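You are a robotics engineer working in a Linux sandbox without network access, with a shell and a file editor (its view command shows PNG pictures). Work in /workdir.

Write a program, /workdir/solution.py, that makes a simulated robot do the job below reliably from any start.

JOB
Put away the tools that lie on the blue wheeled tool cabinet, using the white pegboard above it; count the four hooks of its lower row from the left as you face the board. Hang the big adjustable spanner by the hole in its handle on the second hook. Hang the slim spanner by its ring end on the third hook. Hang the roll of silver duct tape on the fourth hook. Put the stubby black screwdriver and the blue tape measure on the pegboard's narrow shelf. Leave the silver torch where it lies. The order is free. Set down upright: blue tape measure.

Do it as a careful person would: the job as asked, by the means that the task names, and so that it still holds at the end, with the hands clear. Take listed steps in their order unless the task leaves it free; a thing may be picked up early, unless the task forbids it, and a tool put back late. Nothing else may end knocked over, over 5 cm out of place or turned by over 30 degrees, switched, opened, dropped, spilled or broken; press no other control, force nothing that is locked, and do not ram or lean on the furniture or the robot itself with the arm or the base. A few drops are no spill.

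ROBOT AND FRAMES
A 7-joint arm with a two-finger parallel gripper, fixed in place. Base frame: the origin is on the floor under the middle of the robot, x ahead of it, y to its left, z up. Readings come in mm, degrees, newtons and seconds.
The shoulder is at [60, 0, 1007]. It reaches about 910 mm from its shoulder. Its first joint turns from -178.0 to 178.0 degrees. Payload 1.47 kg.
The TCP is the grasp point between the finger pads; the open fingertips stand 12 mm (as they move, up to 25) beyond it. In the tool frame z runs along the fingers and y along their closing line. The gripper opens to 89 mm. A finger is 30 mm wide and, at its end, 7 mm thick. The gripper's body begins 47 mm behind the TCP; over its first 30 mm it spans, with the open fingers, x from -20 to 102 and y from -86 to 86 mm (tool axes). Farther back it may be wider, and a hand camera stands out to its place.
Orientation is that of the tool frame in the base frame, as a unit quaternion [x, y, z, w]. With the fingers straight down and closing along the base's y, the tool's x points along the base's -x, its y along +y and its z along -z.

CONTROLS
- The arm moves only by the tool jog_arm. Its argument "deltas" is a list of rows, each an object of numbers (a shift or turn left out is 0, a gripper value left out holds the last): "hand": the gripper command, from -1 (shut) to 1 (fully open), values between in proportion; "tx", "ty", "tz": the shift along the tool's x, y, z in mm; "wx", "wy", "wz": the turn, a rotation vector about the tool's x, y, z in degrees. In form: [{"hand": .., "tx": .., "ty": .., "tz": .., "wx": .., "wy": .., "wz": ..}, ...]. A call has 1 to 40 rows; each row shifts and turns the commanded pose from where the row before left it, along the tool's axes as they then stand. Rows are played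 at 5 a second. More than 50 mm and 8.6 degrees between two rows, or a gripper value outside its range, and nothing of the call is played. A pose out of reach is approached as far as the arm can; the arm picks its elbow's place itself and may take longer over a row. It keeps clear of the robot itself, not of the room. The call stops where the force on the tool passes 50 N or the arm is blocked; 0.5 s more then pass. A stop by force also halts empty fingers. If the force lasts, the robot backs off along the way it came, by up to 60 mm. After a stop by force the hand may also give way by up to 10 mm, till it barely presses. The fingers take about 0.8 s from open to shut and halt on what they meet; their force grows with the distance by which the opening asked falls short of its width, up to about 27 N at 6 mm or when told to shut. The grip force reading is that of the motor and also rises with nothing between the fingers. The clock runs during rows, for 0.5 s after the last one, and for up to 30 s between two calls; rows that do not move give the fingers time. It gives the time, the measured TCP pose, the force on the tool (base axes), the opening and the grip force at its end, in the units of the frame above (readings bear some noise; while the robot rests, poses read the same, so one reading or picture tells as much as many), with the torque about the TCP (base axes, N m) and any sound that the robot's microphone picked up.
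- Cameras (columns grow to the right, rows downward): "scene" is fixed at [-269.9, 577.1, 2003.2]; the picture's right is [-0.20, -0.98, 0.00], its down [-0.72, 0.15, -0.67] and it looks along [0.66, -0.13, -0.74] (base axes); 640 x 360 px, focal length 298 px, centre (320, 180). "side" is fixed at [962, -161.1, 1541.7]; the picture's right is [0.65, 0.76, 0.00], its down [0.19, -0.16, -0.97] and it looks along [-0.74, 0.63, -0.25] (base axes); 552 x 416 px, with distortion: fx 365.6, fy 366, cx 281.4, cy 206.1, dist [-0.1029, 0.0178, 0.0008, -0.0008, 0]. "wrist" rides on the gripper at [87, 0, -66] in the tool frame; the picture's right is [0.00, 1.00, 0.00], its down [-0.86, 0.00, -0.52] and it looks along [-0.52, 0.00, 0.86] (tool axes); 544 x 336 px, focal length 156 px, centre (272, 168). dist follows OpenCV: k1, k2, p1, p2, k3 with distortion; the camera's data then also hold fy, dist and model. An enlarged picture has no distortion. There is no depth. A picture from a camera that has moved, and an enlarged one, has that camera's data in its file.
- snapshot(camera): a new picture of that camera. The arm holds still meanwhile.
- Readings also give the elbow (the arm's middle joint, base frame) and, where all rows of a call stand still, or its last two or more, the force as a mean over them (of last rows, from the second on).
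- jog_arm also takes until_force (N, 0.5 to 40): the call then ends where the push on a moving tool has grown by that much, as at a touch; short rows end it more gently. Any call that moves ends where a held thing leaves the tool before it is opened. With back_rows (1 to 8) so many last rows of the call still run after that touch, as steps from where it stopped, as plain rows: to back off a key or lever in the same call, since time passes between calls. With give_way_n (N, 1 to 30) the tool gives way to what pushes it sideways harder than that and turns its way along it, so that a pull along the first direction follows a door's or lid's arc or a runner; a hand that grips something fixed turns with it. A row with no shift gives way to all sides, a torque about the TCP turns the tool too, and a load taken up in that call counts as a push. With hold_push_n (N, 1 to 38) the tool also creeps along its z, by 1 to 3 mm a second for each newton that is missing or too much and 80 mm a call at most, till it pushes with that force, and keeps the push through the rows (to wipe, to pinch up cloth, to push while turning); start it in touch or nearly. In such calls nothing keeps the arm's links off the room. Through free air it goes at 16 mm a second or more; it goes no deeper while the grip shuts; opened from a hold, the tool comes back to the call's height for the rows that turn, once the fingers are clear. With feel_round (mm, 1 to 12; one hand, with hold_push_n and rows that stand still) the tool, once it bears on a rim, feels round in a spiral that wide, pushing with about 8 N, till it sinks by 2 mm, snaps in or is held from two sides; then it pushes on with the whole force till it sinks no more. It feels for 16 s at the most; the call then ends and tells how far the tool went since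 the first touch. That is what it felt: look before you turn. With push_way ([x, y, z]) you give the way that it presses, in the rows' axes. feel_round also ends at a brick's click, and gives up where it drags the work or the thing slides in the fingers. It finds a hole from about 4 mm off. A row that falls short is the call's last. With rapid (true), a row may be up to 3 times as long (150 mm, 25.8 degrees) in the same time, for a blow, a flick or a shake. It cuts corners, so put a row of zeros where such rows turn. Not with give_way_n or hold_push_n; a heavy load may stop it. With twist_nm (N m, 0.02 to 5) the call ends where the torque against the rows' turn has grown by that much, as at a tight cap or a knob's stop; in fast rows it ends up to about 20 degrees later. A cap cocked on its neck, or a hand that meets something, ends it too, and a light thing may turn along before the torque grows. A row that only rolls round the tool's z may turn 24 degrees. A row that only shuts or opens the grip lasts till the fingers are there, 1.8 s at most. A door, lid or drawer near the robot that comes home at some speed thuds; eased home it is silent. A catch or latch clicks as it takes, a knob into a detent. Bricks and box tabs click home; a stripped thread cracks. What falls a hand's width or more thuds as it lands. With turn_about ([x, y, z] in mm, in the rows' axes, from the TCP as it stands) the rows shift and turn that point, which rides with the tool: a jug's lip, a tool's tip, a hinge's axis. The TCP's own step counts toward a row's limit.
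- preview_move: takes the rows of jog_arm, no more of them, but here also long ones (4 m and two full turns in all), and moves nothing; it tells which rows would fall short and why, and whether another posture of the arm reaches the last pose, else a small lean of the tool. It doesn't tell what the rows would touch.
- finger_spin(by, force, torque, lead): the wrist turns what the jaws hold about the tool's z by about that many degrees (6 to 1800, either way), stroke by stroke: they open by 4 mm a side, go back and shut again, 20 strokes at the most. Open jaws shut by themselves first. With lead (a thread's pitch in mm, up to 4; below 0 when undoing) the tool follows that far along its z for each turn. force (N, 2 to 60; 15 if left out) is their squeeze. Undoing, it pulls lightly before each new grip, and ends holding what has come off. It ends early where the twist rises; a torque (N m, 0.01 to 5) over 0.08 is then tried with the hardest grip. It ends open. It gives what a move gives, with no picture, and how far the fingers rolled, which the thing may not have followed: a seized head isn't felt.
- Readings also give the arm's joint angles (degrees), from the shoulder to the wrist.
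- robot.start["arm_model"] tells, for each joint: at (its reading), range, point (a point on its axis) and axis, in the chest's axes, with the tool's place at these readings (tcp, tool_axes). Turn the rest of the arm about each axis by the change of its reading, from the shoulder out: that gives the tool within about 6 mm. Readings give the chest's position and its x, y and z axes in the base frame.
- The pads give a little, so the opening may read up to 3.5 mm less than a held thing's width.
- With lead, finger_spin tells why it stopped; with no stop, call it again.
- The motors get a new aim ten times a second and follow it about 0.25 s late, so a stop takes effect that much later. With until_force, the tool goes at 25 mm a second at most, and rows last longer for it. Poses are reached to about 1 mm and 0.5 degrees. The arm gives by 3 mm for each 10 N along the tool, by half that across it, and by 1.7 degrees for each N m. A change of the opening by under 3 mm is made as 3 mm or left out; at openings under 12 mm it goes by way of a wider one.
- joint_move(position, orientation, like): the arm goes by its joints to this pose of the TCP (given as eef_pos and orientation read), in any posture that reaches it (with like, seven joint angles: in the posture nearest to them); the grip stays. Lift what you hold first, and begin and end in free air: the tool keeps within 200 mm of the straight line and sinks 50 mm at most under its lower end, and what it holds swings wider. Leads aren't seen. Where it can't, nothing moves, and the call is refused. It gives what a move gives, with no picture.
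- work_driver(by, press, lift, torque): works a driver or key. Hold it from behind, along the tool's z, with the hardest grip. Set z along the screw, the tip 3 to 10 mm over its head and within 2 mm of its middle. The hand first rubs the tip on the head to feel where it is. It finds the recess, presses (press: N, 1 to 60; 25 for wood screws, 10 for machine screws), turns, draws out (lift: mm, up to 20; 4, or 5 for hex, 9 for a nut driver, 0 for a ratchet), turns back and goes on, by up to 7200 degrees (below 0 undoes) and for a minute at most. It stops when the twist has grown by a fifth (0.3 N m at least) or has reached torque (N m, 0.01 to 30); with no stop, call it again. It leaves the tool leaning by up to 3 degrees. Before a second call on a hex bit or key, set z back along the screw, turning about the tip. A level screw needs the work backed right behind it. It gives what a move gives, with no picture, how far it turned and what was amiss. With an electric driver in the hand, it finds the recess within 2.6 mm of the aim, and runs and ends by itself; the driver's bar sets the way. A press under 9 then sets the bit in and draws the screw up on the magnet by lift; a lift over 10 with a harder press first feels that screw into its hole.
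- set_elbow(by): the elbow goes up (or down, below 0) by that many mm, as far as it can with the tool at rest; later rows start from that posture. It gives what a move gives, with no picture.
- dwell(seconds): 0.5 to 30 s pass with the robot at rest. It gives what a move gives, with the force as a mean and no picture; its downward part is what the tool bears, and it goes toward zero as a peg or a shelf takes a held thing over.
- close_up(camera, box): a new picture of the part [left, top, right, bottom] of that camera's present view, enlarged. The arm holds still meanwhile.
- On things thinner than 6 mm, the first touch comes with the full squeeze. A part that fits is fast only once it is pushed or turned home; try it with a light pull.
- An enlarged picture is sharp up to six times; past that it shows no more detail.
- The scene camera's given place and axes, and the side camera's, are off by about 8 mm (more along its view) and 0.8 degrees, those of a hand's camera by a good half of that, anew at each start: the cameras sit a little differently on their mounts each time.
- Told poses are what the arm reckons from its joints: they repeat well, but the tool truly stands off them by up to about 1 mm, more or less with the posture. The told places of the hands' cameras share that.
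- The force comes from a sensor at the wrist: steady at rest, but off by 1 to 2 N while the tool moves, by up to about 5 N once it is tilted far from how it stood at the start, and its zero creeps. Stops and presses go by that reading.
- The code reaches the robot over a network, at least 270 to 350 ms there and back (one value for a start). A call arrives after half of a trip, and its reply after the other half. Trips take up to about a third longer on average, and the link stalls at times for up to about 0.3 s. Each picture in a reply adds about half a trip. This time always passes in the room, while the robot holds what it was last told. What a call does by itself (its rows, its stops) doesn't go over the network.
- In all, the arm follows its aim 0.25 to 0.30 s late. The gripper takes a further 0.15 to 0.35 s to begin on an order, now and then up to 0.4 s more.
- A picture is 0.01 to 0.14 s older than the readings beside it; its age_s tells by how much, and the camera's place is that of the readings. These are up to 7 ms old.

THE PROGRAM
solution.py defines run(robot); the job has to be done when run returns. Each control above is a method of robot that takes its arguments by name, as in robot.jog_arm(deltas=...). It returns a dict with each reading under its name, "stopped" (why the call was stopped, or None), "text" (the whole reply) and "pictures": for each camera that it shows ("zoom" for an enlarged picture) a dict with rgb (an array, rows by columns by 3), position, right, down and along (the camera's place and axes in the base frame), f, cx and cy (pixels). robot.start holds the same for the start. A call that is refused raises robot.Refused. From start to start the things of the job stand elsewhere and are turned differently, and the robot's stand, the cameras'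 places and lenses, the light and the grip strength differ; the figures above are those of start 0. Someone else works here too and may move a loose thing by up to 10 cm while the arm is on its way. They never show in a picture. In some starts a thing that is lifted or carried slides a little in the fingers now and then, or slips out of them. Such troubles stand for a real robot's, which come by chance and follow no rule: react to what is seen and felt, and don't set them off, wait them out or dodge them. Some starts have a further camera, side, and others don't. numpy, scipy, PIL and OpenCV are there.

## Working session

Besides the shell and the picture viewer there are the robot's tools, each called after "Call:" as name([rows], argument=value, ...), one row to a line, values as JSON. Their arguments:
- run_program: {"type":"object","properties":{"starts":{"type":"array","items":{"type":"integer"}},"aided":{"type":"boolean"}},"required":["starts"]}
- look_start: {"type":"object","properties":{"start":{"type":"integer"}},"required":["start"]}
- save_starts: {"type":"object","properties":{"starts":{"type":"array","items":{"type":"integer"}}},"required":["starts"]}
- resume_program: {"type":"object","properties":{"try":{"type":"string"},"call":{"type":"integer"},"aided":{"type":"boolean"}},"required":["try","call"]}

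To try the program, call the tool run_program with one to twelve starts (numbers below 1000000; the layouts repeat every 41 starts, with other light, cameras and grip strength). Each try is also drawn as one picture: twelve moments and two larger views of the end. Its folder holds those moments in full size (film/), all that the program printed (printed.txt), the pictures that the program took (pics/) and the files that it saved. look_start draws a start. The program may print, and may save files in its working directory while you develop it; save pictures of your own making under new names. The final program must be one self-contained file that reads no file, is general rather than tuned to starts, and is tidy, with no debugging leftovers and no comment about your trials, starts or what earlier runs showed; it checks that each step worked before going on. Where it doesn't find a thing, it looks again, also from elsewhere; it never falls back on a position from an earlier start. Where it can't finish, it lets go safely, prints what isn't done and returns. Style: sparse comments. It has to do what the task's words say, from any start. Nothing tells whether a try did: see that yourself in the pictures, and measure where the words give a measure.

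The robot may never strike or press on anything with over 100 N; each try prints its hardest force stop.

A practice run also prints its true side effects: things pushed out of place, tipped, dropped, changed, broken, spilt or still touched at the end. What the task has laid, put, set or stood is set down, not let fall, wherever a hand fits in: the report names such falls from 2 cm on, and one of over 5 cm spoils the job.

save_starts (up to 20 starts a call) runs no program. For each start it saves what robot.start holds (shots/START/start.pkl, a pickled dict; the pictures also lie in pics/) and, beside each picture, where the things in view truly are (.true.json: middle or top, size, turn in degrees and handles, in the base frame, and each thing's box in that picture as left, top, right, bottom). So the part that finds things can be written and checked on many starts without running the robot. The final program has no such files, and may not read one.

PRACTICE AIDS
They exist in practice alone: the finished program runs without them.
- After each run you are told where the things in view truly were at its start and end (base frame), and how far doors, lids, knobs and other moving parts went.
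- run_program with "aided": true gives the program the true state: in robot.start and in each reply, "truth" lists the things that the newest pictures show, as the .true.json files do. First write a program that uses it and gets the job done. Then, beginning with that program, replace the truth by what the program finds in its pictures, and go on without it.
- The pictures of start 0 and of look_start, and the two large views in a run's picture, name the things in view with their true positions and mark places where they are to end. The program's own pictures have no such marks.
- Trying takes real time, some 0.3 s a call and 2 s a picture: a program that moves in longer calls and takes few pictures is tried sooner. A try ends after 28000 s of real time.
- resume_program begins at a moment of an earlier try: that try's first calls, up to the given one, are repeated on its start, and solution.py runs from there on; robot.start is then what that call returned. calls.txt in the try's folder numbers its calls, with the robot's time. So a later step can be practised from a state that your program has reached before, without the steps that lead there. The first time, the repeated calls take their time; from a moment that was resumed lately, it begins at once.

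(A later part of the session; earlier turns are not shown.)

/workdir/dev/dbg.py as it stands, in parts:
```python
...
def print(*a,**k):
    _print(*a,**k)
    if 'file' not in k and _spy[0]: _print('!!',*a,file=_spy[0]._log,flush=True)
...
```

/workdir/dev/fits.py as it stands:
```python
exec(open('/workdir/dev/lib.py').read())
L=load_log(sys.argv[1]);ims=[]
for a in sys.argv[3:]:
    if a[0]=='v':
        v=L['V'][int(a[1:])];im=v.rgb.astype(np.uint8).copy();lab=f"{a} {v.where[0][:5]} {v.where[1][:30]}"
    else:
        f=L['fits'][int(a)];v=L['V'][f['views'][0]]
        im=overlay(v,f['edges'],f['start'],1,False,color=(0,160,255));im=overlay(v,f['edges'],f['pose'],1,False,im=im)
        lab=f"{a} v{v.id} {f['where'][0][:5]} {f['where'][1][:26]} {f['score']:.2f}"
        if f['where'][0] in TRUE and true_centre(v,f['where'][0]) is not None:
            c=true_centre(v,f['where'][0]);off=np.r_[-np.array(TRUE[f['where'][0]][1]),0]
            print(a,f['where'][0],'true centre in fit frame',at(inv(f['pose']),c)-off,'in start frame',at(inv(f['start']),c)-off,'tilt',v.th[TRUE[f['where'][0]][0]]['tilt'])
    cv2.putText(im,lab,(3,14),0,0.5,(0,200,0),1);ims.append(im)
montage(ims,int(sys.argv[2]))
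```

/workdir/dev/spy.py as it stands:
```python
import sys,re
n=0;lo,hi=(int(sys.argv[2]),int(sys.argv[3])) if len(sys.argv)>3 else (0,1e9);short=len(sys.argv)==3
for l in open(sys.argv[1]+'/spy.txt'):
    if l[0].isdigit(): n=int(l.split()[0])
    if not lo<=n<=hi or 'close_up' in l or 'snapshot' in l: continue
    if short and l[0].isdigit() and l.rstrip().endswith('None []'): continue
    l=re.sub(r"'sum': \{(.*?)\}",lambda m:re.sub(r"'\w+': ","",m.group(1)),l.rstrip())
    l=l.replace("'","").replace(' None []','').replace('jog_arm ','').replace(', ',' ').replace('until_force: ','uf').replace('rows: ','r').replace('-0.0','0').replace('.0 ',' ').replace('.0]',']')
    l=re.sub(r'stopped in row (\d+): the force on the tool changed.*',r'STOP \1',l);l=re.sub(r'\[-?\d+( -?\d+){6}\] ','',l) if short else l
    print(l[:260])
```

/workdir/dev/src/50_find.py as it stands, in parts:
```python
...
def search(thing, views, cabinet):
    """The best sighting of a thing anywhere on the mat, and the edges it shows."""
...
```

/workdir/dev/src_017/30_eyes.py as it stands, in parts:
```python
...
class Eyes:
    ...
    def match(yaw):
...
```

View /workdir/view/m.png

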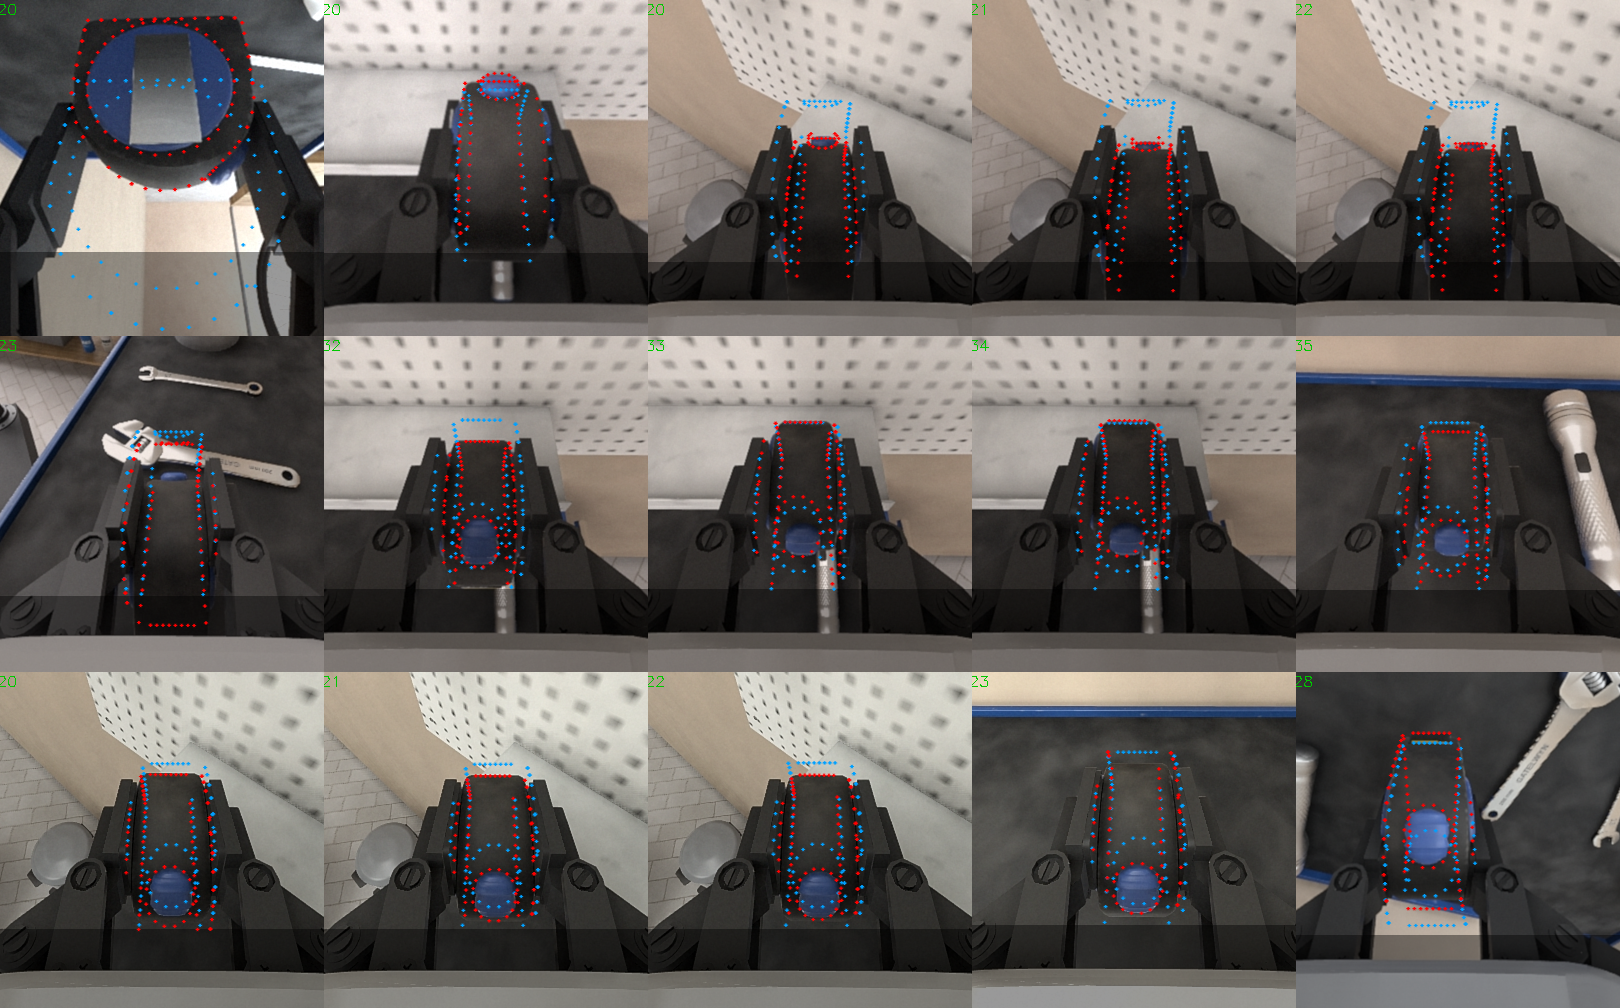

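```bash
cd /workdir/dev; python t_hold.py "screwdriver" > /tmp/a.txt; NOMASK=1 python t_hold.py "screwdriver" | cut -d'|' -f2 > /tmp/b.txt; paste /tmp/a.txt /tmp/b.txt; cp ../view/m.png ../view/m2.png;  python t_hold.py "duct tape" | grep "BIG\|WRONG"
```

```text
016_start1   21 w 35.7 true slide [ 1.  1. -1.] tilt 16 | near 0.60 far 0.78 sight 0.45 err [ 0. -4.  9.] ang 9  WRONG 0.3	 near 0.73 far 0.81 sight 0.55 err [-1. -1.  6.] ang 12   0.3
016_start1   22 w 35.7 true slide [ 0. -0. 11.] tilt 10 | near 0.59 far 0.73 sight 0.49 err [-5. -2. 24.] ang 6 BIG WRONG 0.3	 near 0.68 far 0.75 sight 0.66 err [-5. -2. 24.] ang 6 BIG WRONG 0.3
016_start1   25 w 35.7 true slide [-1.  2. -2.] tilt 15 | near 0.67 far 0.78 sight 0.86 err [ 4. -1.  9.] ang 12  WRONG 0.3	 near 0.68 far 0.79 sight 1.00 err [1. 1. 3.] ang 3   0.3
016_start3   15 w 36.1 true slide [-0.  1.  0.] tilt 16 | near 0.65 far 0.70 sight 0.33 err [-1. -5. 15.] ang 6  WRONG 0.4	 near 0.81 far 0.83 sight 0.89 err [-1. -4. 13.] ang 3  WRONG 0.3
016_start4   15 w 34.7 true slide [-1. -0. -2.] tilt 20 | near 0.57 far 0.70 sight 0.39 err [-8. -4. 23.] ang 6  WRONG 0.4	 near 0.64 far 0.86 sight 0.87 err [-1. -4. 10.] ang 8  WRONG 0.3
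016_start5   15 w 35.6 true slide [ 1. -0. -0.] tilt 15 | near 0.59 far 0.70 sight 0.24 err [-0. -2.  7.] ang 8  WRONG 0.4	 near 0.75 far 0.81 sight 0.79 err [ 0. -3. 11.] ang 2  WRONG 0.3
017_start11  15 w 34.6 true slide [-1. -0. -1.] tilt 20 | near 0.56 far 0.62 sight 0.75 err [ 3. -2.  7.] ang 8  WRONG 0.3	 near 0.63 far 0.70 sight 1.00 err [ 1. -0.  5.] ang 1   0.4
017_start13  15 w 35.2 true slide [-0. -0. -0.] tilt 19 | near 0.51 far 0.68 sight 0.42 err [  1. -10.  27.] ang 7  WRONG 0.3	 near 0.73 far 0.77 sight 0.71 err [-1. -3.  4.] ang 2   0.3
017_start23  15 w 34.0 true slide [-1.  0. -2.] tilt 23 | near 0.57 far 0.62 sight 0.74 err [ 5. -1. 10.] ang 6  WRONG 0.4	 near 0.62 far 0.68 sight 1.00 err [3. 0. 2.] ang 1   0.3
017_start6   15 w 35.6 true slide [0. 2. 0.] tilt 0 | near 0.76 far 0.82 sight 0.70 err [1. 7. 4.] ang 2  WRONG 0.3	 near 0.71 far 0.78 sight 1.00 err [0. 0. 5.] ang 11   0.3
017_start6   18 w 35.2 true slide [-1. -1. -0.] tilt 17 | near 0.69 far 0.75 sight 0.72 err [ 5. -3. 10.] ang 14  WRONG 0.3	 near 0.75 far 0.79 sight 1.00 err [ 0. -1.  1.] ang 0   0.3
017_start7   15 w 35.5 true slide [ 0.  2. -0.] tilt 15 | near 0.62 far 0.74 sight 0.39 err [-4. -2. 23.] ang 0  WRONG 0.3	 near 0.78 far 0.81 sight 0.79 err [ 2. -1.  5.] ang 6   0.3
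017_start8   15 w 34.1 true slide [0. 1. 0.] tilt 25 | near 0.63 far 0.64 sight 0.26 err [ 0. -3. 12.] ang 1  WRONG 0.3	 near 0.73 far 0.80 sight 0.84 err [-0. -1.  6.] ang 3   0.3
019_start12  23 w 34.8 true slide [-2. -1. -7.] tilt 162 | near 0.72 far 0.79 sight 0.72 err [ 5. -5.  7.] ang 14  WRONG 0.3	 near 0.77 far 0.80 sight 1.00 err [-1. -2. -5.] ang 1   0.3
019_start14  15 w 34.1 true slide [ 1.  1. -3.] tilt 11 | near 0.70 far 0.86 sight 0.78 err [-0.  6. 19.] ang 10  WRONG 0.3	 near 0.74 far 0.83 sight 1.00 err [-0.  6. 19.] ang 9  WRONG 0.3
019_start14  18 w 35.3 true slide [1. 1. 1.] tilt 17 | near 0.70 far 0.77 sight 0.68 err [ 3. -0.  8.] ang 9  WRONG 0.3	 near 0.76 far 0.81 sight 1.00 err [ 4. -1.  7.] ang 5  WRONG 0.4
019_start15  15 w 35.6 true slide [ 1.  0. -0.] tilt 15 | near 0.66 far 0.78 sight 0.58 err [-0. -4. 11.] ang 3  WRONG 0.3	 near 0.75 far 0.80 sight 0.79 err [-1. -4. 12.] ang 2  WRONG 0.3
019_start6   15 w 35.6 true slide [ 0.  1. -0.] tilt 0 | near 0.76 far 0.83 sight 0.66 err [0. 5. 3.] ang 2   0.3	 near 0.68 far 0.81 sight 1.00 err [-0. -1.  5.] ang 12   0.3
019_start6   18 w 35.6 true slide [-0. -1. -0.] tilt 16 | near 0.69 far 0.76 sight 0.68 err [ 5. -3. 10.] ang 5  WRONG 0.3	 near 0.79 far 0.80 sight 1.00 err [ 1. -2.  1.] ang 0   0.3
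019_start9   21 w 35.7 true slide [ 1. -0.  0.] tilt 16 | near 0.61 far 0.71 sight 0.46 err [-10.  -2.  29.] ang 5  WRONG 0.3	 near 0.75 far 0.77 sight 0.89 err [-2. -1.  9.] ang 6  WRONG 0.4
020_start10  15 w 35.6 true slide [-0. -1.  0.] tilt 13 | near 0.45 far 0.54 sight 0.80 err [ 3. -1. 12.] ang 5  WRONG 0.3	 near 0.57 far 0.60 sight 1.00 err [ 2. -0.  9.] ang 3  WRONG 0.3
020_start16  15 w 35.5 true slide [-1.  1.  0.] tilt 8 | near 0.64 far 0.72 sight 0.70 err [ 1. -2. 11.] ang 4  WRONG 0.3	 near 0.67 far 0.78 sight 1.00 err [ 2. -2. 12.] ang 4  WRONG 0.4
020_start17  15 w 35.6 true slide [-0. -1. -1.] tilt 13 | near 0.55 far 0.65 sight 0.91 err [10. -6. 24.] ang 9  WRONG 0.3	 near 0.66 far 0.67 sight 1.00 err [ 3. -2.  5.] ang 7   0.4
020_start19  15 w 35.5 true slide [-1. -1. -1.] tilt 13 | near 0.53 far 0.65 sight 0.80 err [ 4. -1. 10.] ang 6  WRONG 0.3	 near 0.64 far 0.67 sight 1.00 err [ 2. -1. 11.] ang 4  WRONG 0.4
020_start20  15 w 35.7 true slide [ 0.  1. -1.] tilt 15 | near 0.69 far 0.77 sight 0.76 err [ 6. -4. 13.] ang 12  WRONG 0.3	 near 0.70 far 0.81 sight 1.00 err [ 4. -2. 10.] ang 4  WRONG 0.4
020_start21  15 w 35.3 true slide [-3.  1. -2.] tilt 19 | near 0.56 far 0.72 sight 0.28 err [-3. -4. 10.] ang 6  WRONG 0.3	 near 0.67 far 0.86 sight 0.84 err [-2. -4. 10.] ang 9  WRONG 0.3
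020_start22  23 w 34.0 true slide [-2.  4. -8.] tilt 149 | near 0.56 far 0.73 sight 0.28 err [-2. -2.  8.] ang 6 BIG WRONG 0.3	 near 0.75 far 0.87 sight 0.89 err [-1. -1.  4.] ang 7 BIG  0.3
020_start24  15 w 33.8 true slide [-3. -3. -0.] tilt 20 | near 0.52 far 0.64 sight 0.75 err [ 5. -4. 17.] ang 11  WRONG 0.3	 near 0.54 far 0.68 sight 1.00 err [ 3. -3. 13.] ang 10  WRONG 0.3
020_start24  16 w 33.8 true slide [-3. -3. -2.] tilt 21 | near 0.29 far 0.59 sight 0.82 err [ 5. -6. 18.] ang 6  WRONG 0.3	 near 0.46 far 0.65 sight 1.00 err [ 1. -3. 10.] ang 5  WRONG 0.3
020_start25  15 w 35.2 true slide [-1.  2. -0.] tilt 0 | near 0.69 far 0.85 sight 0.83 err [-6.  8. 17.] ang 8  WRONG 0.3	 near 0.75 far 0.86 sight 1.00 err [-4.  8. 12.] ang 9  WRONG 0.3
020_start25  18 w 35.6 true slide [-2. -0.  0.] tilt 16 | near 0.75 far 0.77 sight 0.87 err [ 4. -4. 14.] ang 14  WRONG 0.3	 near 0.77 far 0.81 sight 1.00 err [-1. -0.  4.] ang 2   0.3
020_start26  23 w 35.5 true slide [-0. -1. -6.] tilt 166 | near 0.70 far 0.75 sight 0.82 err [ 4. -3.  7.] ang 12  WRONG 0.3	 near 0.76 far 0.80 sight 1.00 err [ 1. -2. -3.] ang 4   0.3
020_start27  15 w 35.2 true slide [-1.  1. -1.] tilt 19 | near 0.58 far 0.69 sight 0.29 err [-1. -4. 12.] ang 3  WRONG 0.3	 near 0.78 far 0.85 sight 0.89 err [-0. -4. 10.] ang 8  WRONG 0.3
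020_start26  36 w 24.4 true slide [ 8. 16. -5.] tilt 75 | near 0.11 far 0.24 sight 0.57 err [11.  7. -6.] ang 1 BIG WRONG 0.4
```

View /workdir/view/m2.png

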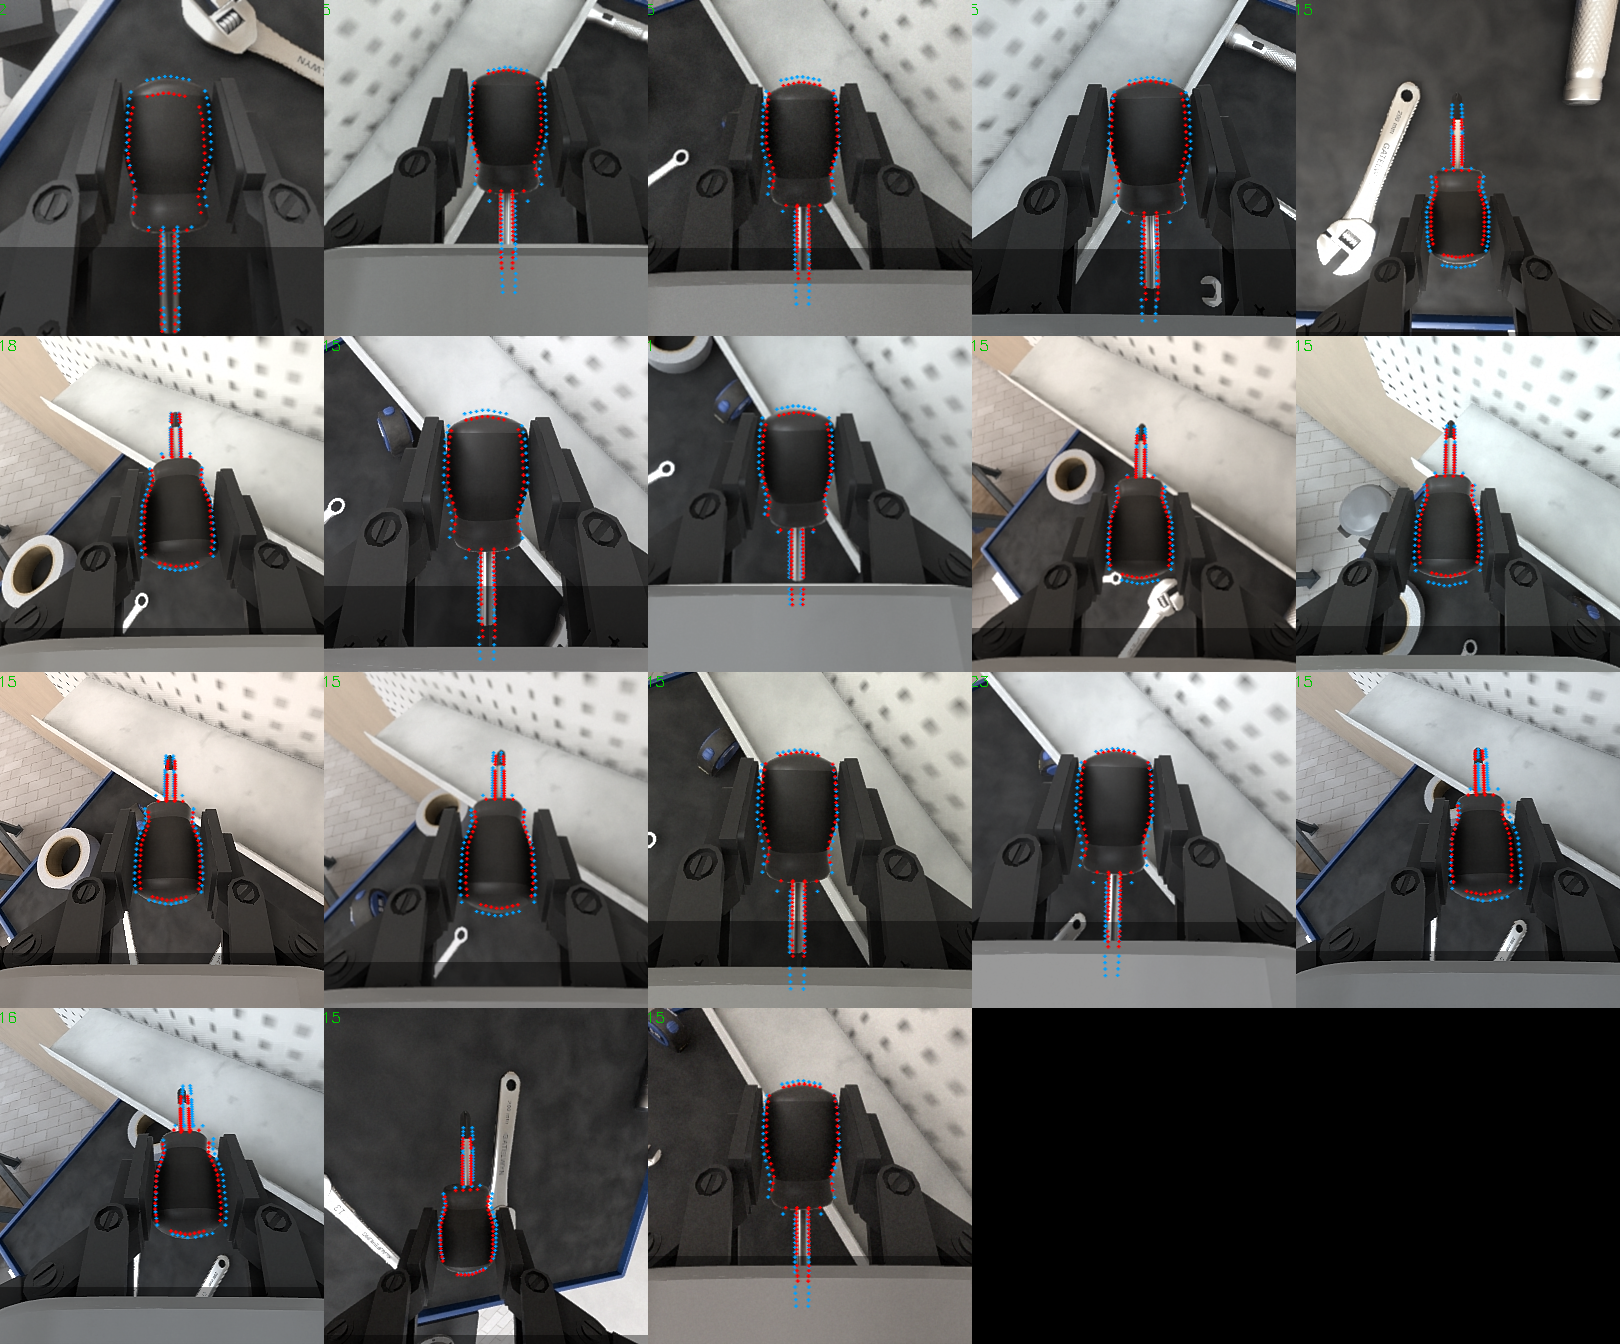

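```bash
cd /workdir/dev; python spy.py ../runs/020_start24 28 56 | grep -v "survey\|neighbours"; python spy.py ../runs/020_start26 s | grep -v "survey\|neighbours\|search" | grep -A14 "move duct"; python spy.py ../runs/020_start26 s | grep -B8 -A8 "missed"; python spy.py ../runs/020_start22 s | grep -B8 -A8 "missed"
```

```text
28 raise_elbow<travel set_elbow {by: 46.283998787445626} -> 71.2 [290.5 -335.9 1069.6] [137 -49 -104 83 10 101 -103] F [-0.3 0.1 0.2] w 61.9
# fit 17 screwdriver on_mat<sight<confirm view 12 score 0.61 sight 1.00 [3 -2.1 0 0 0 3.1]
31 pick<put_away {uf6 r10 -37.8 5.9 90.3 2.7 0 -1.9} -> 77.7 [231.2 -338 991.6] [136 -50 -104 99 8 89 -108] F [-0.2 0.2 -0.1] w 61.9
# fit 20 screwdriver refit<pick<put_away view 14 score 0.67 sight 0.89 [-0.2 0.9 0 0 0 0]
# fit 21 screwdriver refit<pick<put_away view 14 score 0.69 sight 0.88 [-2.7 1.5 0 0 0 -0.5]
33 set_width<pick {r1 -1.0} -> 80.8 [231.4 -338.1 991.7] [136 -50 -104 99 8 89 -108] F [-0.1 0.2 0.1] w 35.3
34 pick<put_away {r10 43 0.1 -89.7 0 0 0} -> 83.7 [286.9 -330.3 1073.8] [141 -52 -104 78 8 105 -103] F [-0.5 -0.2 -0.9] w 35.3
35 travel<present {r12 220.9 34.4 -64 -26.7 -3.7 10.6} -> 87.1 [226.6 -295.6 1296] [124 -28 -87 77 29 88 -80] F [-0.2 -0.1 -1] w 35.3
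36 travel<present {r12 156.5 3.8 159.9 -17 2 23.9} -> 90.4 [43.9 -180.3 1349.1] [153 -12 -100 77 32 56 -43] F [-0.2 -0.1 -1] w 34.9
37 travel<present {r7 -3.9 13.5 60.3 -2.6 0.2 8.6} -> 92.8 [18.5 -137.2 1314.9] [169 -20 -107 78 18 45 -28] F [0.2 0.1 -0.8] w 33.8
# fit 22 screwdriver refit<check_hold<present view 15 score 0.52 sight 0.54 [-0.2 1.3 -0.4 0.5 0.2 0.8]
# fit 23 screwdriver refit<check_hold<present view 15 score 0.59 sight 0.66 [4.2 -0.3 -13.9 1.5 1.8 -0.3]
39 carry_in<set_down {uf5 r7 16.1 45.8 55.4 0 0.1 -0.1} -> 95.9 [17.9 -103.4 1303.1] [175 -40 -94 70 -17 46 -12] F [0.1 0 -0.7] w 33.8 None [out of reach approached as far as the arm can: row 4 (row 4: joint 1 at its end (1 is at the shoulder); short by 5 mm a
40 carry_in<set_down {uf4 r13 -10.1 28.8 38.9 0 0.1 0.1} -> 97.2 [20.3 -99.9 1301] [175 -40 -94 70 -17 45 -12] F [0.1 0 -0.8] w 33.8 None [out of reach approached as far as the arm can: row 2 (row 2: joint 1 at its end (1 is at the shoulder); short by 5 mm and
41 shift<lower {uf3 r27 -22 5.8 12.5 0 0 0.0} -> 103.5 [19.4 -99.2 1274.3] [172 -40 -93 77 -17 40 -12] F [0.2 -0.1 -1] w 33.8
!! screwdriver: nothing takes its weight
42 back_out<deliver {uf20 r23 14.7 -32.1 -42.7 0.4 -0.5 0.1} -> 105 [20.4 -90.7 1280.2] [175 -43 -94 72 -21 43 -11] F [-0.2 -0.4 -1.4] w 33.8 None [out of reach approached as far as the arm can: row 3 (row 3: joint 1 at its end (1 is at the shoulder); short by
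43 travel<present {r12 65.1 -89.6 -139.9 -2.6 2.7 -6.6} -> 109.2 [25.4 -204.7 1411.1] [151 -30 -71 76 -15 50 -10] F [0.1 0.2 -0.9] w 33.8
44 travel<present {r9 -46.8 48.7 93.9 4 -3.1 5.9} -> 111.9 [17 -137.1 1313.9] [165 -37 -86 78 -15 44 -10] F [0.1 -0.1 -1] w 33.8
45 raise_elbow<travel set_elbow {by: 40.401789203330054} -> 113.8 [18.1 -137.4 1313.5] [170 -19 -109 78 20 46 -30] F [0 -0.1 -0.6] w 33.8
# fit 24 screwdriver refit<check_hold<present view 16 score 0.30 sight 0.58 [-0.1 0.1 0.2 0.1 0 0.6]
# fit 25 screwdriver refit<check_hold<present view 16 score 0.43 sight 0.54 [-4.5 -0.1 3.5 -0.3 -1.2 0.9]
47 carry_in<set_down {uf5 r7 17.4 46 54.6 0 0.4 0.2} -> 116.8 [16.9 -103.7 1303.2] [176 -40 -93 70 -18 46 -11] F [0.1 -0.4 -0.7] w 33.8 None [out of reach approached as far as the arm can: row 4 (row 4: joint 1 at its end (1 is at the shoulder); short by 7 mm 
48 carry_in<set_down {uf4 r13 -10.1 29.8 38.4 -0.4 0.1 0.0} -> 120.4 [32.7 -82 1283.7] [175 -44 -94 71 -21 42 -10] F [0.1 0.1 -0.7] w 33.8
49 shift<lower {uf3 r26 -22.3 6 11.9 0 0 0} -> 124.3 [32.2 -82 1272] [174 -44 -94 74 -22 40 -10] F [0.1 0.4 0.1] w 33.8 STOP 15
50 set_width<let_go {r1 0.1} -> 125.8 [31.5 -82.1 1272.1] [174 -44 -94 74 -22 40 -10] F [0.1 0.1 -0.1] w 47.2
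51 back_out<let_go {uf20 r15 0 0 -70 0 0 0.0} -> 129.8 [73.9 -129.1 1303.8] [159 -42 -82 81 -18 43 -12] F [-0.1 0.1 0.2] w 46.8
# fit 26 screwdriver is_in_place<put_away view 17 score 0.70 sight 1.00 [1.2 -9.4 1.4 0.1 5.1 -19.4]
# move tape measure 259  grip z [-0.94 0 -0.34] w 30 60 goal [-35 -47 1262] 3s
53 set_width<pick {r1 0.3} -> 133 [74 -128.9 1304.1] [159 -42 -83 80 -18 43 -12] F [-0.1 0.3 0] w 60.1
54 travel<pick {r12 -92 -155.3 -71 -42.3 24.7 -4.5} -> 136.4 [-2.1 -155.9 1255.7] [82 -3 -22 105 -102 21 98] F [1 0.3 -0.5] w 60.1
55 travel<pick {r6 -181.9 7.7 55.2 3.7 -12.4 5.3} -> 138.6 [19.9 -141.6 1068.2] [80 9 -27 110 -125 11 133] F [0.6 0.4 0.1] w 60.1
# fit 27 tape measure on_mat<sight<confirm view 18 score 0.69 sight 0.55 [2.2 -0.5 0 0 0 3.8]
# move duct tape 288  grip z [0.25 -0.43 -0.87] w 22 48 goal [368 -56 1388] 12s
# fit 57 duct tape on_mat<sight<confirm view 33 score 0.54 sight 0.96 [0.2 0.2 0 0 0 0.7]
# fit 59 duct tape refit<pick<put_away view 35 score 0.34 sight 0.53 [-0.1 0 0 0 0 0.1]
# fit 60 duct tape refit<pick<put_away view 35 score 0.34 sight 0.52 [-0.4 0.1 0 0 0 1.4]
# fit 61 duct tape refit<check_hold<present view 36 score 0.11 sight 0.50 [0.1 0.2 0.1 0.1 -0.1 0]
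# fit 62 duct tape refit<check_hold<present view 36 score 0.30 sight 0.59 [-0.1 -1.4 -11.9 -0.9 0.2 -0.1]
114 shift<lower {uf3 r26 -5.8 -25.1 3.3 0 0 0} -> 301.7 [349.2 -79.5 1351.6] F [-2.4 -0.4 0.7] w 22.3 STOP 8
# fit 63 duct tape is_in_place<put_away view 37 score 0.57 sight 1.00 [-6.8 -5.1 -16.2 -2.2 2.3 0]
# move adjustable spanner 142  grip z [-0.64 0 -0.77] w 22 44 goal [-114 -65 1421] 8s
# fit 64 adjustable spanner on_mat<sight<confirm view 38 score 0.81 sight 1.00 [-0.7 -0.5 0 0 0 0.3]
# fit 67 adjustable spanner refit<pick<put_away view 40 score 0.83 sight 0.73 [-0.2 -0.1 0 0 0 0]
# fit 68 adjustable spanner refit<pick<put_away view 40 score 0.83 sight 0.73 [-0.3 -0.2 0 0 0 0]
# fit 69 adjustable spanner on_mat<sight<pick view 41 score 0.83 sight 0.55 [-0.6 1.1 0 0 0 -0.1]
# fit 70 adjustable spanner refit<check_hold<present view 42 score 0.76 sight 0.56 [0 -0.7 0.4 -0.1 0.2 0.1]
# fit 71 adjustable spanner refit<check_hold<present view 42 score 0.77 sight 0.55 [3.7 -0.6 5.8 -0.2 1.3 0.1]
# fit 65 slim spanner on_mat<sight<confirm_neighbours view 39 score 0.78 sight 0.79 [0.5 0.4 0 0 0 -0.2]
# fit 66 torch on_mat<sight<confirm_neighbours view 39 score 0.79 sight 0.93 [-2.6 1.8 0 0 0 -1.6]
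# fit 67 adjustable spanner refit<pick<put_away view 40 score 0.83 sight 0.73 [-0.2 -0.1 0 0 0 0]
# fit 68 adjustable spanner refit<pick<put_away view 40 score 0.83 sight 0.73 [-0.3 -0.2 0 0 0 0]
# fit 69 adjustable spanner on_mat<sight<pick view 41 score 0.83 sight 0.55 [-0.6 1.1 0 0 0 -0.1]
# fit 70 adjustable spanner refit<check_hold<present view 42 score 0.76 sight 0.56 [0 -0.7 0.4 -0.1 0.2 0.1]
# fit 71 adjustable spanner refit<check_hold<present view 42 score 0.77 sight 0.55 [3.7 -0.6 5.8 -0.2 1.3 0.1]
134 thread<hang {uf3 r18 -24.6 0.1 23.9 0.2 0.1 0.3} -> 343.5 [-114.5 -186.4 1404.1] F [0.1 -0.1 -2.5] w 20.8 STOP 13
!! adjustable spanner: the hooks tip missed the hole
# fit 72 adjustable spanner refit<check_hold<present view 43 score 0.71 sight 0.56 [-0.3 0.1 1.7 0 0.7 -0.1]
# fit 73 adjustable spanner refit<check_hold<present view 43 score 0.78 sight 0.53 [7.1 0.3 11.7 0 5.6 -0.1]
# fit 74 adjustable spanner refit<check_hold<present view 44 score 0.76 sight 0.52 [-0.2 1.8 0.4 0.3 0.3 -0.6]
# fit 75 adjustable spanner refit<check_hold<present view 44 score 0.76 sight 0.54 [-0.5 1.9 -0.1 0.4 0.5 -0.4]
144 shift<thread {uf2.5 r8 -5.9 -0.1 -4.1 0 0 0.0} -> 367.1 [-115.5 -175.7 1393.3] F [-0.2 -0.1 -2.4] w 20.8 STOP 8
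154 shift<lower {uf3 r10 -8.6 0 -3.3 0 0 0.0} -> 387.9 [-115.4 -108.7 1330.8] F [-0.1 -0.6 -0.2] w 20.8 STOP 5
# fit 76 adjustable spanner is_in_place<put_away view 45 score 0.60 sight 0.84 [1.1 -0.1 -7.8 7 1 0.2]
# move slim spanner 294 turning grip z [0 0 -1] w 13 35 goal [7 -165 964] 22s
# fit 53 slim spanner on_mat<sight<confirm_neighbours view 36 score 0.85 sight 0.96 [0.2 -0.7 0 0 0 0.2]
# fit 54 torch on_mat<sight<confirm_neighbours view 36 score 0.68 sight 0.49 [-1.5 1.1 0 0 0 -1.6]
# fit 55 adjustable spanner refit<pick<put_away view 37 score 0.84 sight 0.74 [-0.2 -0.2 0 0 0 -0.1]
# fit 56 adjustable spanner refit<pick<put_away view 37 score 0.84 sight 0.74 [-0.4 -0.2 0 0 0 -0.1]
# fit 57 adjustable spanner on_mat<sight<pick view 38 score 0.83 sight 0.57 [0.2 -0.5 0 0 0 0.4]
# fit 58 adjustable spanner refit<check_hold<present view 39 score 0.71 sight 0.56 [0.3 0.4 0.6 -0.3 0.2 -0.4]
# fit 59 adjustable spanner refit<check_hold<present view 39 score 0.73 sight 0.55 [2.8 0.6 6.1 -0.1 0.5 -0.2]
113 thread<hang {uf3 r18 -14.8 -1.2 31.1 -0.1 0.1 0.3} -> 278.8 [-114.6 -180.4 1404.8] F [-0.1 1.9 -1.2] w 20.8 STOP 15
!! adjustable spanner: the hooks tip missed the hole
# fit 60 adjustable spanner refit<check_hold<present view 40 score 0.34 sight 0.56 [0.4 0.5 -0.8 0.1 -0.3 -0.1]
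# fit 61 adjustable spanner refit<check_hold<present view 40 score 0.72 sight 0.53 [6.4 0.5 -0.3 0.1 -0.7 -0.1]
# fit 62 adjustable spanner refit<check_hold<present view 41 score 0.74 sight 0.54 [-0.2 0.7 0.4 0.2 0.2 -0.1]
# fit 63 adjustable spanner refit<check_hold<present view 41 score 0.75 sight 0.53 [-0.1 0.6 0.8 0.3 -0.8 0]
123 shift<thread {uf2.5 r8 -6.8 0 -2.4 0 0 0.0} -> 302.2 [-114.5 -175.4 1395.5] F [0.1 -0.4 -2.2] w 20.8 STOP 8
133 shift<lower {uf3 r10 -9.1 -0.1 -1.1 0 0 0} -> 323.2 [-114.6 -109.3 1333.3] F [0.6 -1.1 0.2] w 20.8 STOP 4
# fit 64 adjustable spanner is_in_place<put_away view 42 score 0.62 sight 0.89 [0.2 0 0.9 -1 1.7 0.2]
# move slim spanner 162  grip z [-0.34 0 -0.94] w 13 35 goal [114 -54 1422] 11s
```

```bash
cd /workdir/dev; python spy.py ../runs/020_start26 100 118 | grep -v "survey\|neighbours"; python fits.py 020_start26 3 57 59 61 62 63 76
```

```text
# fit 57 duct tape on_mat<sight<confirm view 33 score 0.54 sight 0.96 [0.2 0.2 0 0 0 0.7]
102 pick<put_away {uf6 r8 4.7 -0.3 74.5 0.2 -0.1 -0.2} -> 268.6 [-220.3 -184.6 1007.2] [-2 44 55 74 -58 58 -131] F [-0.1 -0.3 0.2] w 47.5
# fit 59 duct tape refit<pick<put_away view 35 score 0.34 sight 0.53 [-0.1 0 0 0 0 0.1]
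# fit 60 duct tape refit<pick<put_away view 35 score 0.34 sight 0.52 [-0.4 0.1 0 0 0 1.4]
104 set_width<pick {r1 -1.0} -> 271.6 [-220.3 -184.8 1008] [-1 44 55 74 -58 58 -131] F [-0.4 -0.2 1.2] w 24.8
105 pick<put_away {r9 -13 -0.1 -87.3 0 0 0} -> 274.3 [-213.5 -216.2 1088.6] [-4 36 59 73 -52 65 -134] F [0 0.5 -2.7] w 24.8
106 travel<present {r12 -68.2 -210.1 -32.8 36 -23.2 22.9} -> 282.1 [-13.1 -219.9 1198.1] [-11 10 47 91 -68 70 -104] F [-0.2 0.2 -2.1] w 24.4
107 travel<present {r12 -115.2 -187.6 98.3 18 -11 33.9} -> 285.5 [217.9 -251 1280.8] [-22 -7 31 101 -69 62 -78] F [-0.3 -0.1 -2.1] w 24.4
108 travel<present {r12 -116.2 69.5 74 -14.7 4.9 54.6} -> 288.8 [308.7 -191.8 1389.7] [-29 1 21 85 -65 35 -41] F [-0.4 -0.1 -2.2] w 24.4
109 travel<present {r6 -22 0.7 38.8 -3.3 9.7 28.2} -> 291.1 [349.9 -172.9 1384.1] [-34 4 16 86 -58 14 -20] F [-0.5 0 -2.2] w 24.4
# fit 61 duct tape refit<check_hold<present view 36 score 0.11 sight 0.50 [0.1 0.2 0.1 0.1 -0.1 0]
# fit 62 duct tape refit<check_hold<present view 36 score 0.30 sight 0.59 [-0.1 -1.4 -11.9 -0.9 0.2 -0.1]
111 carry_in<set_down {uf5 r7 39 0.1 67.2 0.1 -0.2 0} -> 295.9 [349.7 -95.5 1384.6] [-30 23 23 62 -63 23 -22] F [-0.5 -0.1 -2.1] w 23.2
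112 carry_in<set_down {uf5 r3 3.2 -20.6 16.9 0.1 -0.2 0} -> 297.8 [349.1 -79.3 1364.1] [-28 26 20 61 -67 23 -18] F [-1.3 -1.3 -1] w 23.2
113 carry_in<set_down {uf4 r3 -2.5 -8.4 1.5 0.4 0.2 -0.2} -> 299.3 [349.4 -79.4 1355.7] [-28 25 20 62 -68 22 -17] F [-2.2 1.1 1.4] w 22.8
114 shift<lower {uf3 r26 -5.8 -25.1 3.3 0 0 0} -> 301.7 [349.2 -79.5 1351.6] [-28 25 19 64 -69 20 -15] F [-2.4 -0.4 0.7] w 22.3 STOP 8
115 set_width<let_go {r1 -0.2} -> 303.4 [350.4 -79.5 1350.9] [-28 25 20 63 -68 22 -17] F [-0.8 0 -0.5] w 35.2
116 back_out<let_go {uf20 r14 0 0 -70 0 0 0.0} -> 307 [316.9 -140.1 1360.7] [-30 9 18 82 -69 19 -10] F [-0.4 0 0.3] w 35.2
# fit 63 duct tape is_in_place<put_away view 37 score 0.57 sight 1.00 [-6.8 -5.1 -16.2 -2.2 2.3 0]
# move adjustable spanner 142  grip z [-0.64 0 -0.77] w 22 44 goal [-114 -65 1421] 8s
118 set_width<pick {r1 0} -> 311.8 [316.6 -140 1361] [-30 9 18 82 -69 19 -10] F [-0.4 -0.1 0.1] w 43.9
57 duct tape true centre in fit frame [0.98 1.03 0.  ] in start frame [1.22 1.22 0.  ] tilt 0
59 duct tape true centre in fit frame [1.07 1.01 0.  ] in start frame [0.97 1.04 0.  ] tilt 0
61 duct tape true centre in fit frame [  1.7   -9.6  -15.87] in start frame [  1.8   -9.42 -15.73] tilt 75
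62 duct tape true centre in fit frame [ 1.97 -8.01 -3.9 ] in start frame [  1.8   -9.42 -15.73] tilt 75
63 duct tape true centre in fit frame [-0.5  -0.66 -0.26] in start frame [ -7.27  -5.73 -16.44] tilt 87
76 adjustable spanner true centre in fit frame [-0.88 -0.98  5.66] in start frame [ 0.31 -1.44 -3.97] tilt 75
```

View /workdir/view/m.png

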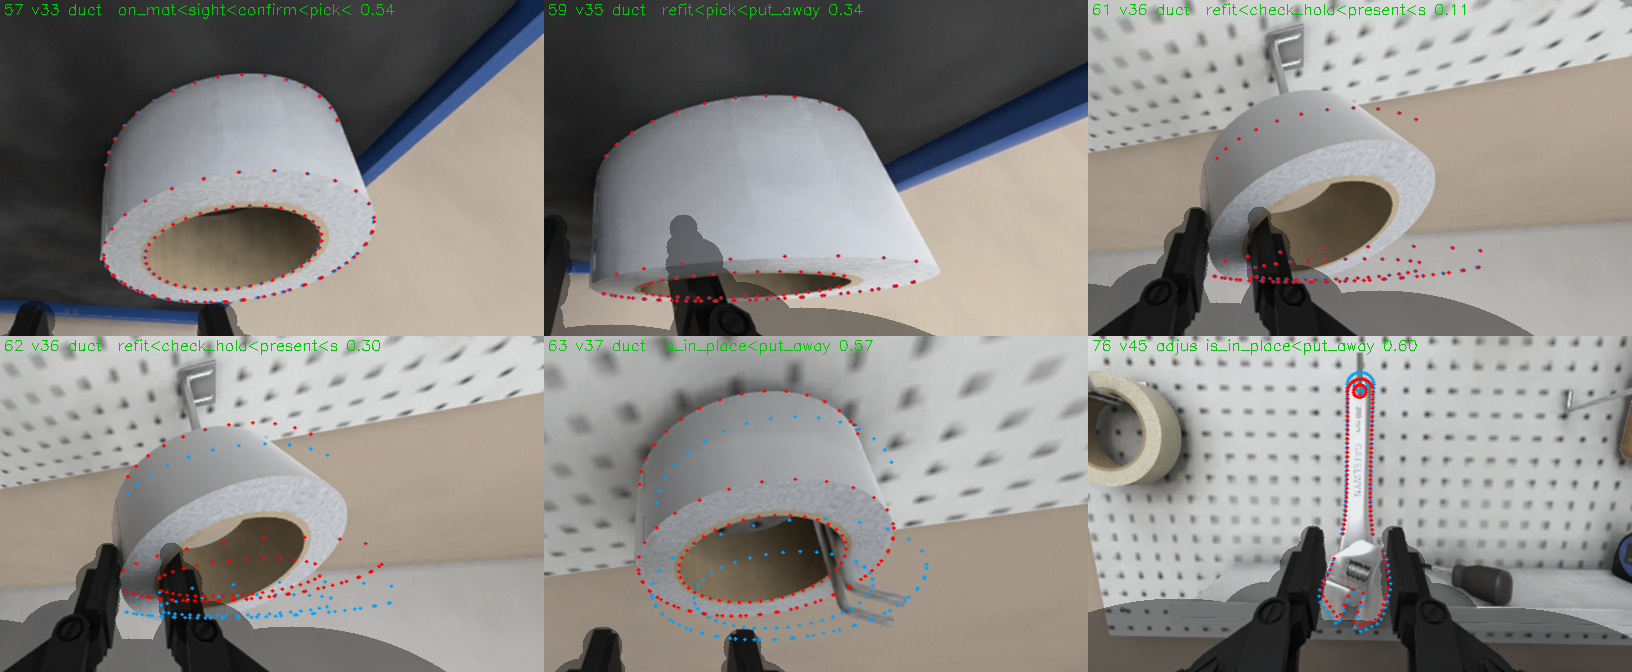

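```bash
cd /workdir/dev; cat > t_lower.py <<'E'
import re,glob,sys,os
for run in sorted(sum([glob.glob(f'/workdir/runs/{r}*') for r in sys.argv[1].split(',')],[])):
  if not os.path.exists(run+'/spy.txt'): continue
  out=[];z=None
  for l in open(run+'/spy.txt'):
    if l.startswith('# move'): name=l[7:11]+('*' if 'turning' in l else '');gz=re.search(r'grip z (\[.*?\])',l).group(1)
    m=re.match(r'(\d+) (\S+) .*?-> ([\d.]+) (\[.*?\])',l)
    if not m: continue
    p=eval(m.group(4))
    if 'lower' in m.group(2) and name[:4] in('tape','scre','duct'): out.append(f'{name} {p[2]-z+10:+.0f}'+(gz if name[:4]=='duct' else ''))
    if 'out of reach' in l and 'travel' not in m.group(2): out.append('SHORT:'+m.group(2)+':'+m.group(1))
    z=p[2]
  print(os.path.basename(run),' | '.join(out))
E
python t_lower.py 015,016,017,019,020
```

```text
015_start2 scre +10 | scre +10 | tape -2 | duct -1[0.0, 0.0, -1.0]
016_start1 scre -6 | scre +1 | tape* +2 | tape +0 | duct +4[-0.33, -0.09, -0.94]
016_start3 scre +4 | tape +0 | duct +1[0.17, -0.04, -0.98]
016_start4 scre +4 | tape -0 | duct +2[0.0, 0.0, -1.0]
016_start5 scre +5 | tape +6 | duct +3[-0.09, -0.15, -0.98]
017_start11 scre +0 | tape* +0 | tape +1 | duct +1[0.0, 0.0, -1.0]
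017_start13 scre +4 | tape +0 | duct +3[0.33, 0.09, -0.94]
017_start23 scre +2 | tape +5 | duct +3[0.17, -0.0, -0.98]
017_start6 scre* +0 | scre +0 | tape -0 | duct -0[0.0, 0.0, -1.0]
017_start7 scre +4 | tape -1 | duct +1[0.0, 0.0, -1.0]
017_start8 scre +3 | tape -0 | duct +1[-0.0, -0.5, -0.87]
019_start12 scre -0 | tape -0 | duct +2[0.0, 0.0, -1.0]
019_start14 scre* +3 | scre +1 | tape -0 | duct +1[0.17, 0.04, -0.98] | SHORT:ease_along<hang:158
019_start15 scre +3 | tape +7 | duct +0[0.0, 0.0, -1.0]
019_start16 tape +5 | duct +3[-0.0, -0.17, -0.98]
019_start6 scre* -0 | scre +2 | tape +1 | duct +1[0.0, 0.0, -1.0]
019_start9 scre +3 | tape +0 | duct +2[0.0, 0.34, -0.94]
020_start0 tape -0 | duct +1[0.0, 0.0, -1.0]
020_start10 scre -0 | duct +0[0.0, 0.0, -1.0] | tape +1
020_start16 scre -1 | tape +1 | duct +1[-0.15, -0.09, -0.98]
020_start17 scre +0 | SHORT:carry_in<set_down:111 | tape +10 | tape -0 | duct +0[0.0, 0.0, -1.0]
020_start19 scre -1 | tape -0 | duct +1[0.0, 0.0, -1.0]
020_start20 scre +1 | tape +0 | duct +2[0.48, -0.13, -0.87]
020_start21 scre +5 | tape +10 | tape +10 | tape +10 | tape +10 | tape +1 | duct +2[0.0, 0.0, -1.0]
020_start22 scre +5 | tape +0 | duct +1[0.0, 0.0, -1.0]
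020_start24 SHORT:carry_in<set_down:39 | SHORT:carry_in<set_down:40 | scre -17 | SHORT:back_out<deliver:42 | SHORT:carry_in<set_down:47 | scre -2 | tape -1 | duct +3[0.43, -0.25, -0.87]
020_start25 scre* -0 | scre +0 | tape -1 | duct +2[0.24, -0.24, -0.94]
020_start26 scre -1 | tape* +10 | tape -0 | duct +6[0.25, -0.43, -0.87]
020_start27 scre +4 | tape* +1 | tape +1 | duct +2[0.0, 0.0, -1.0]
```

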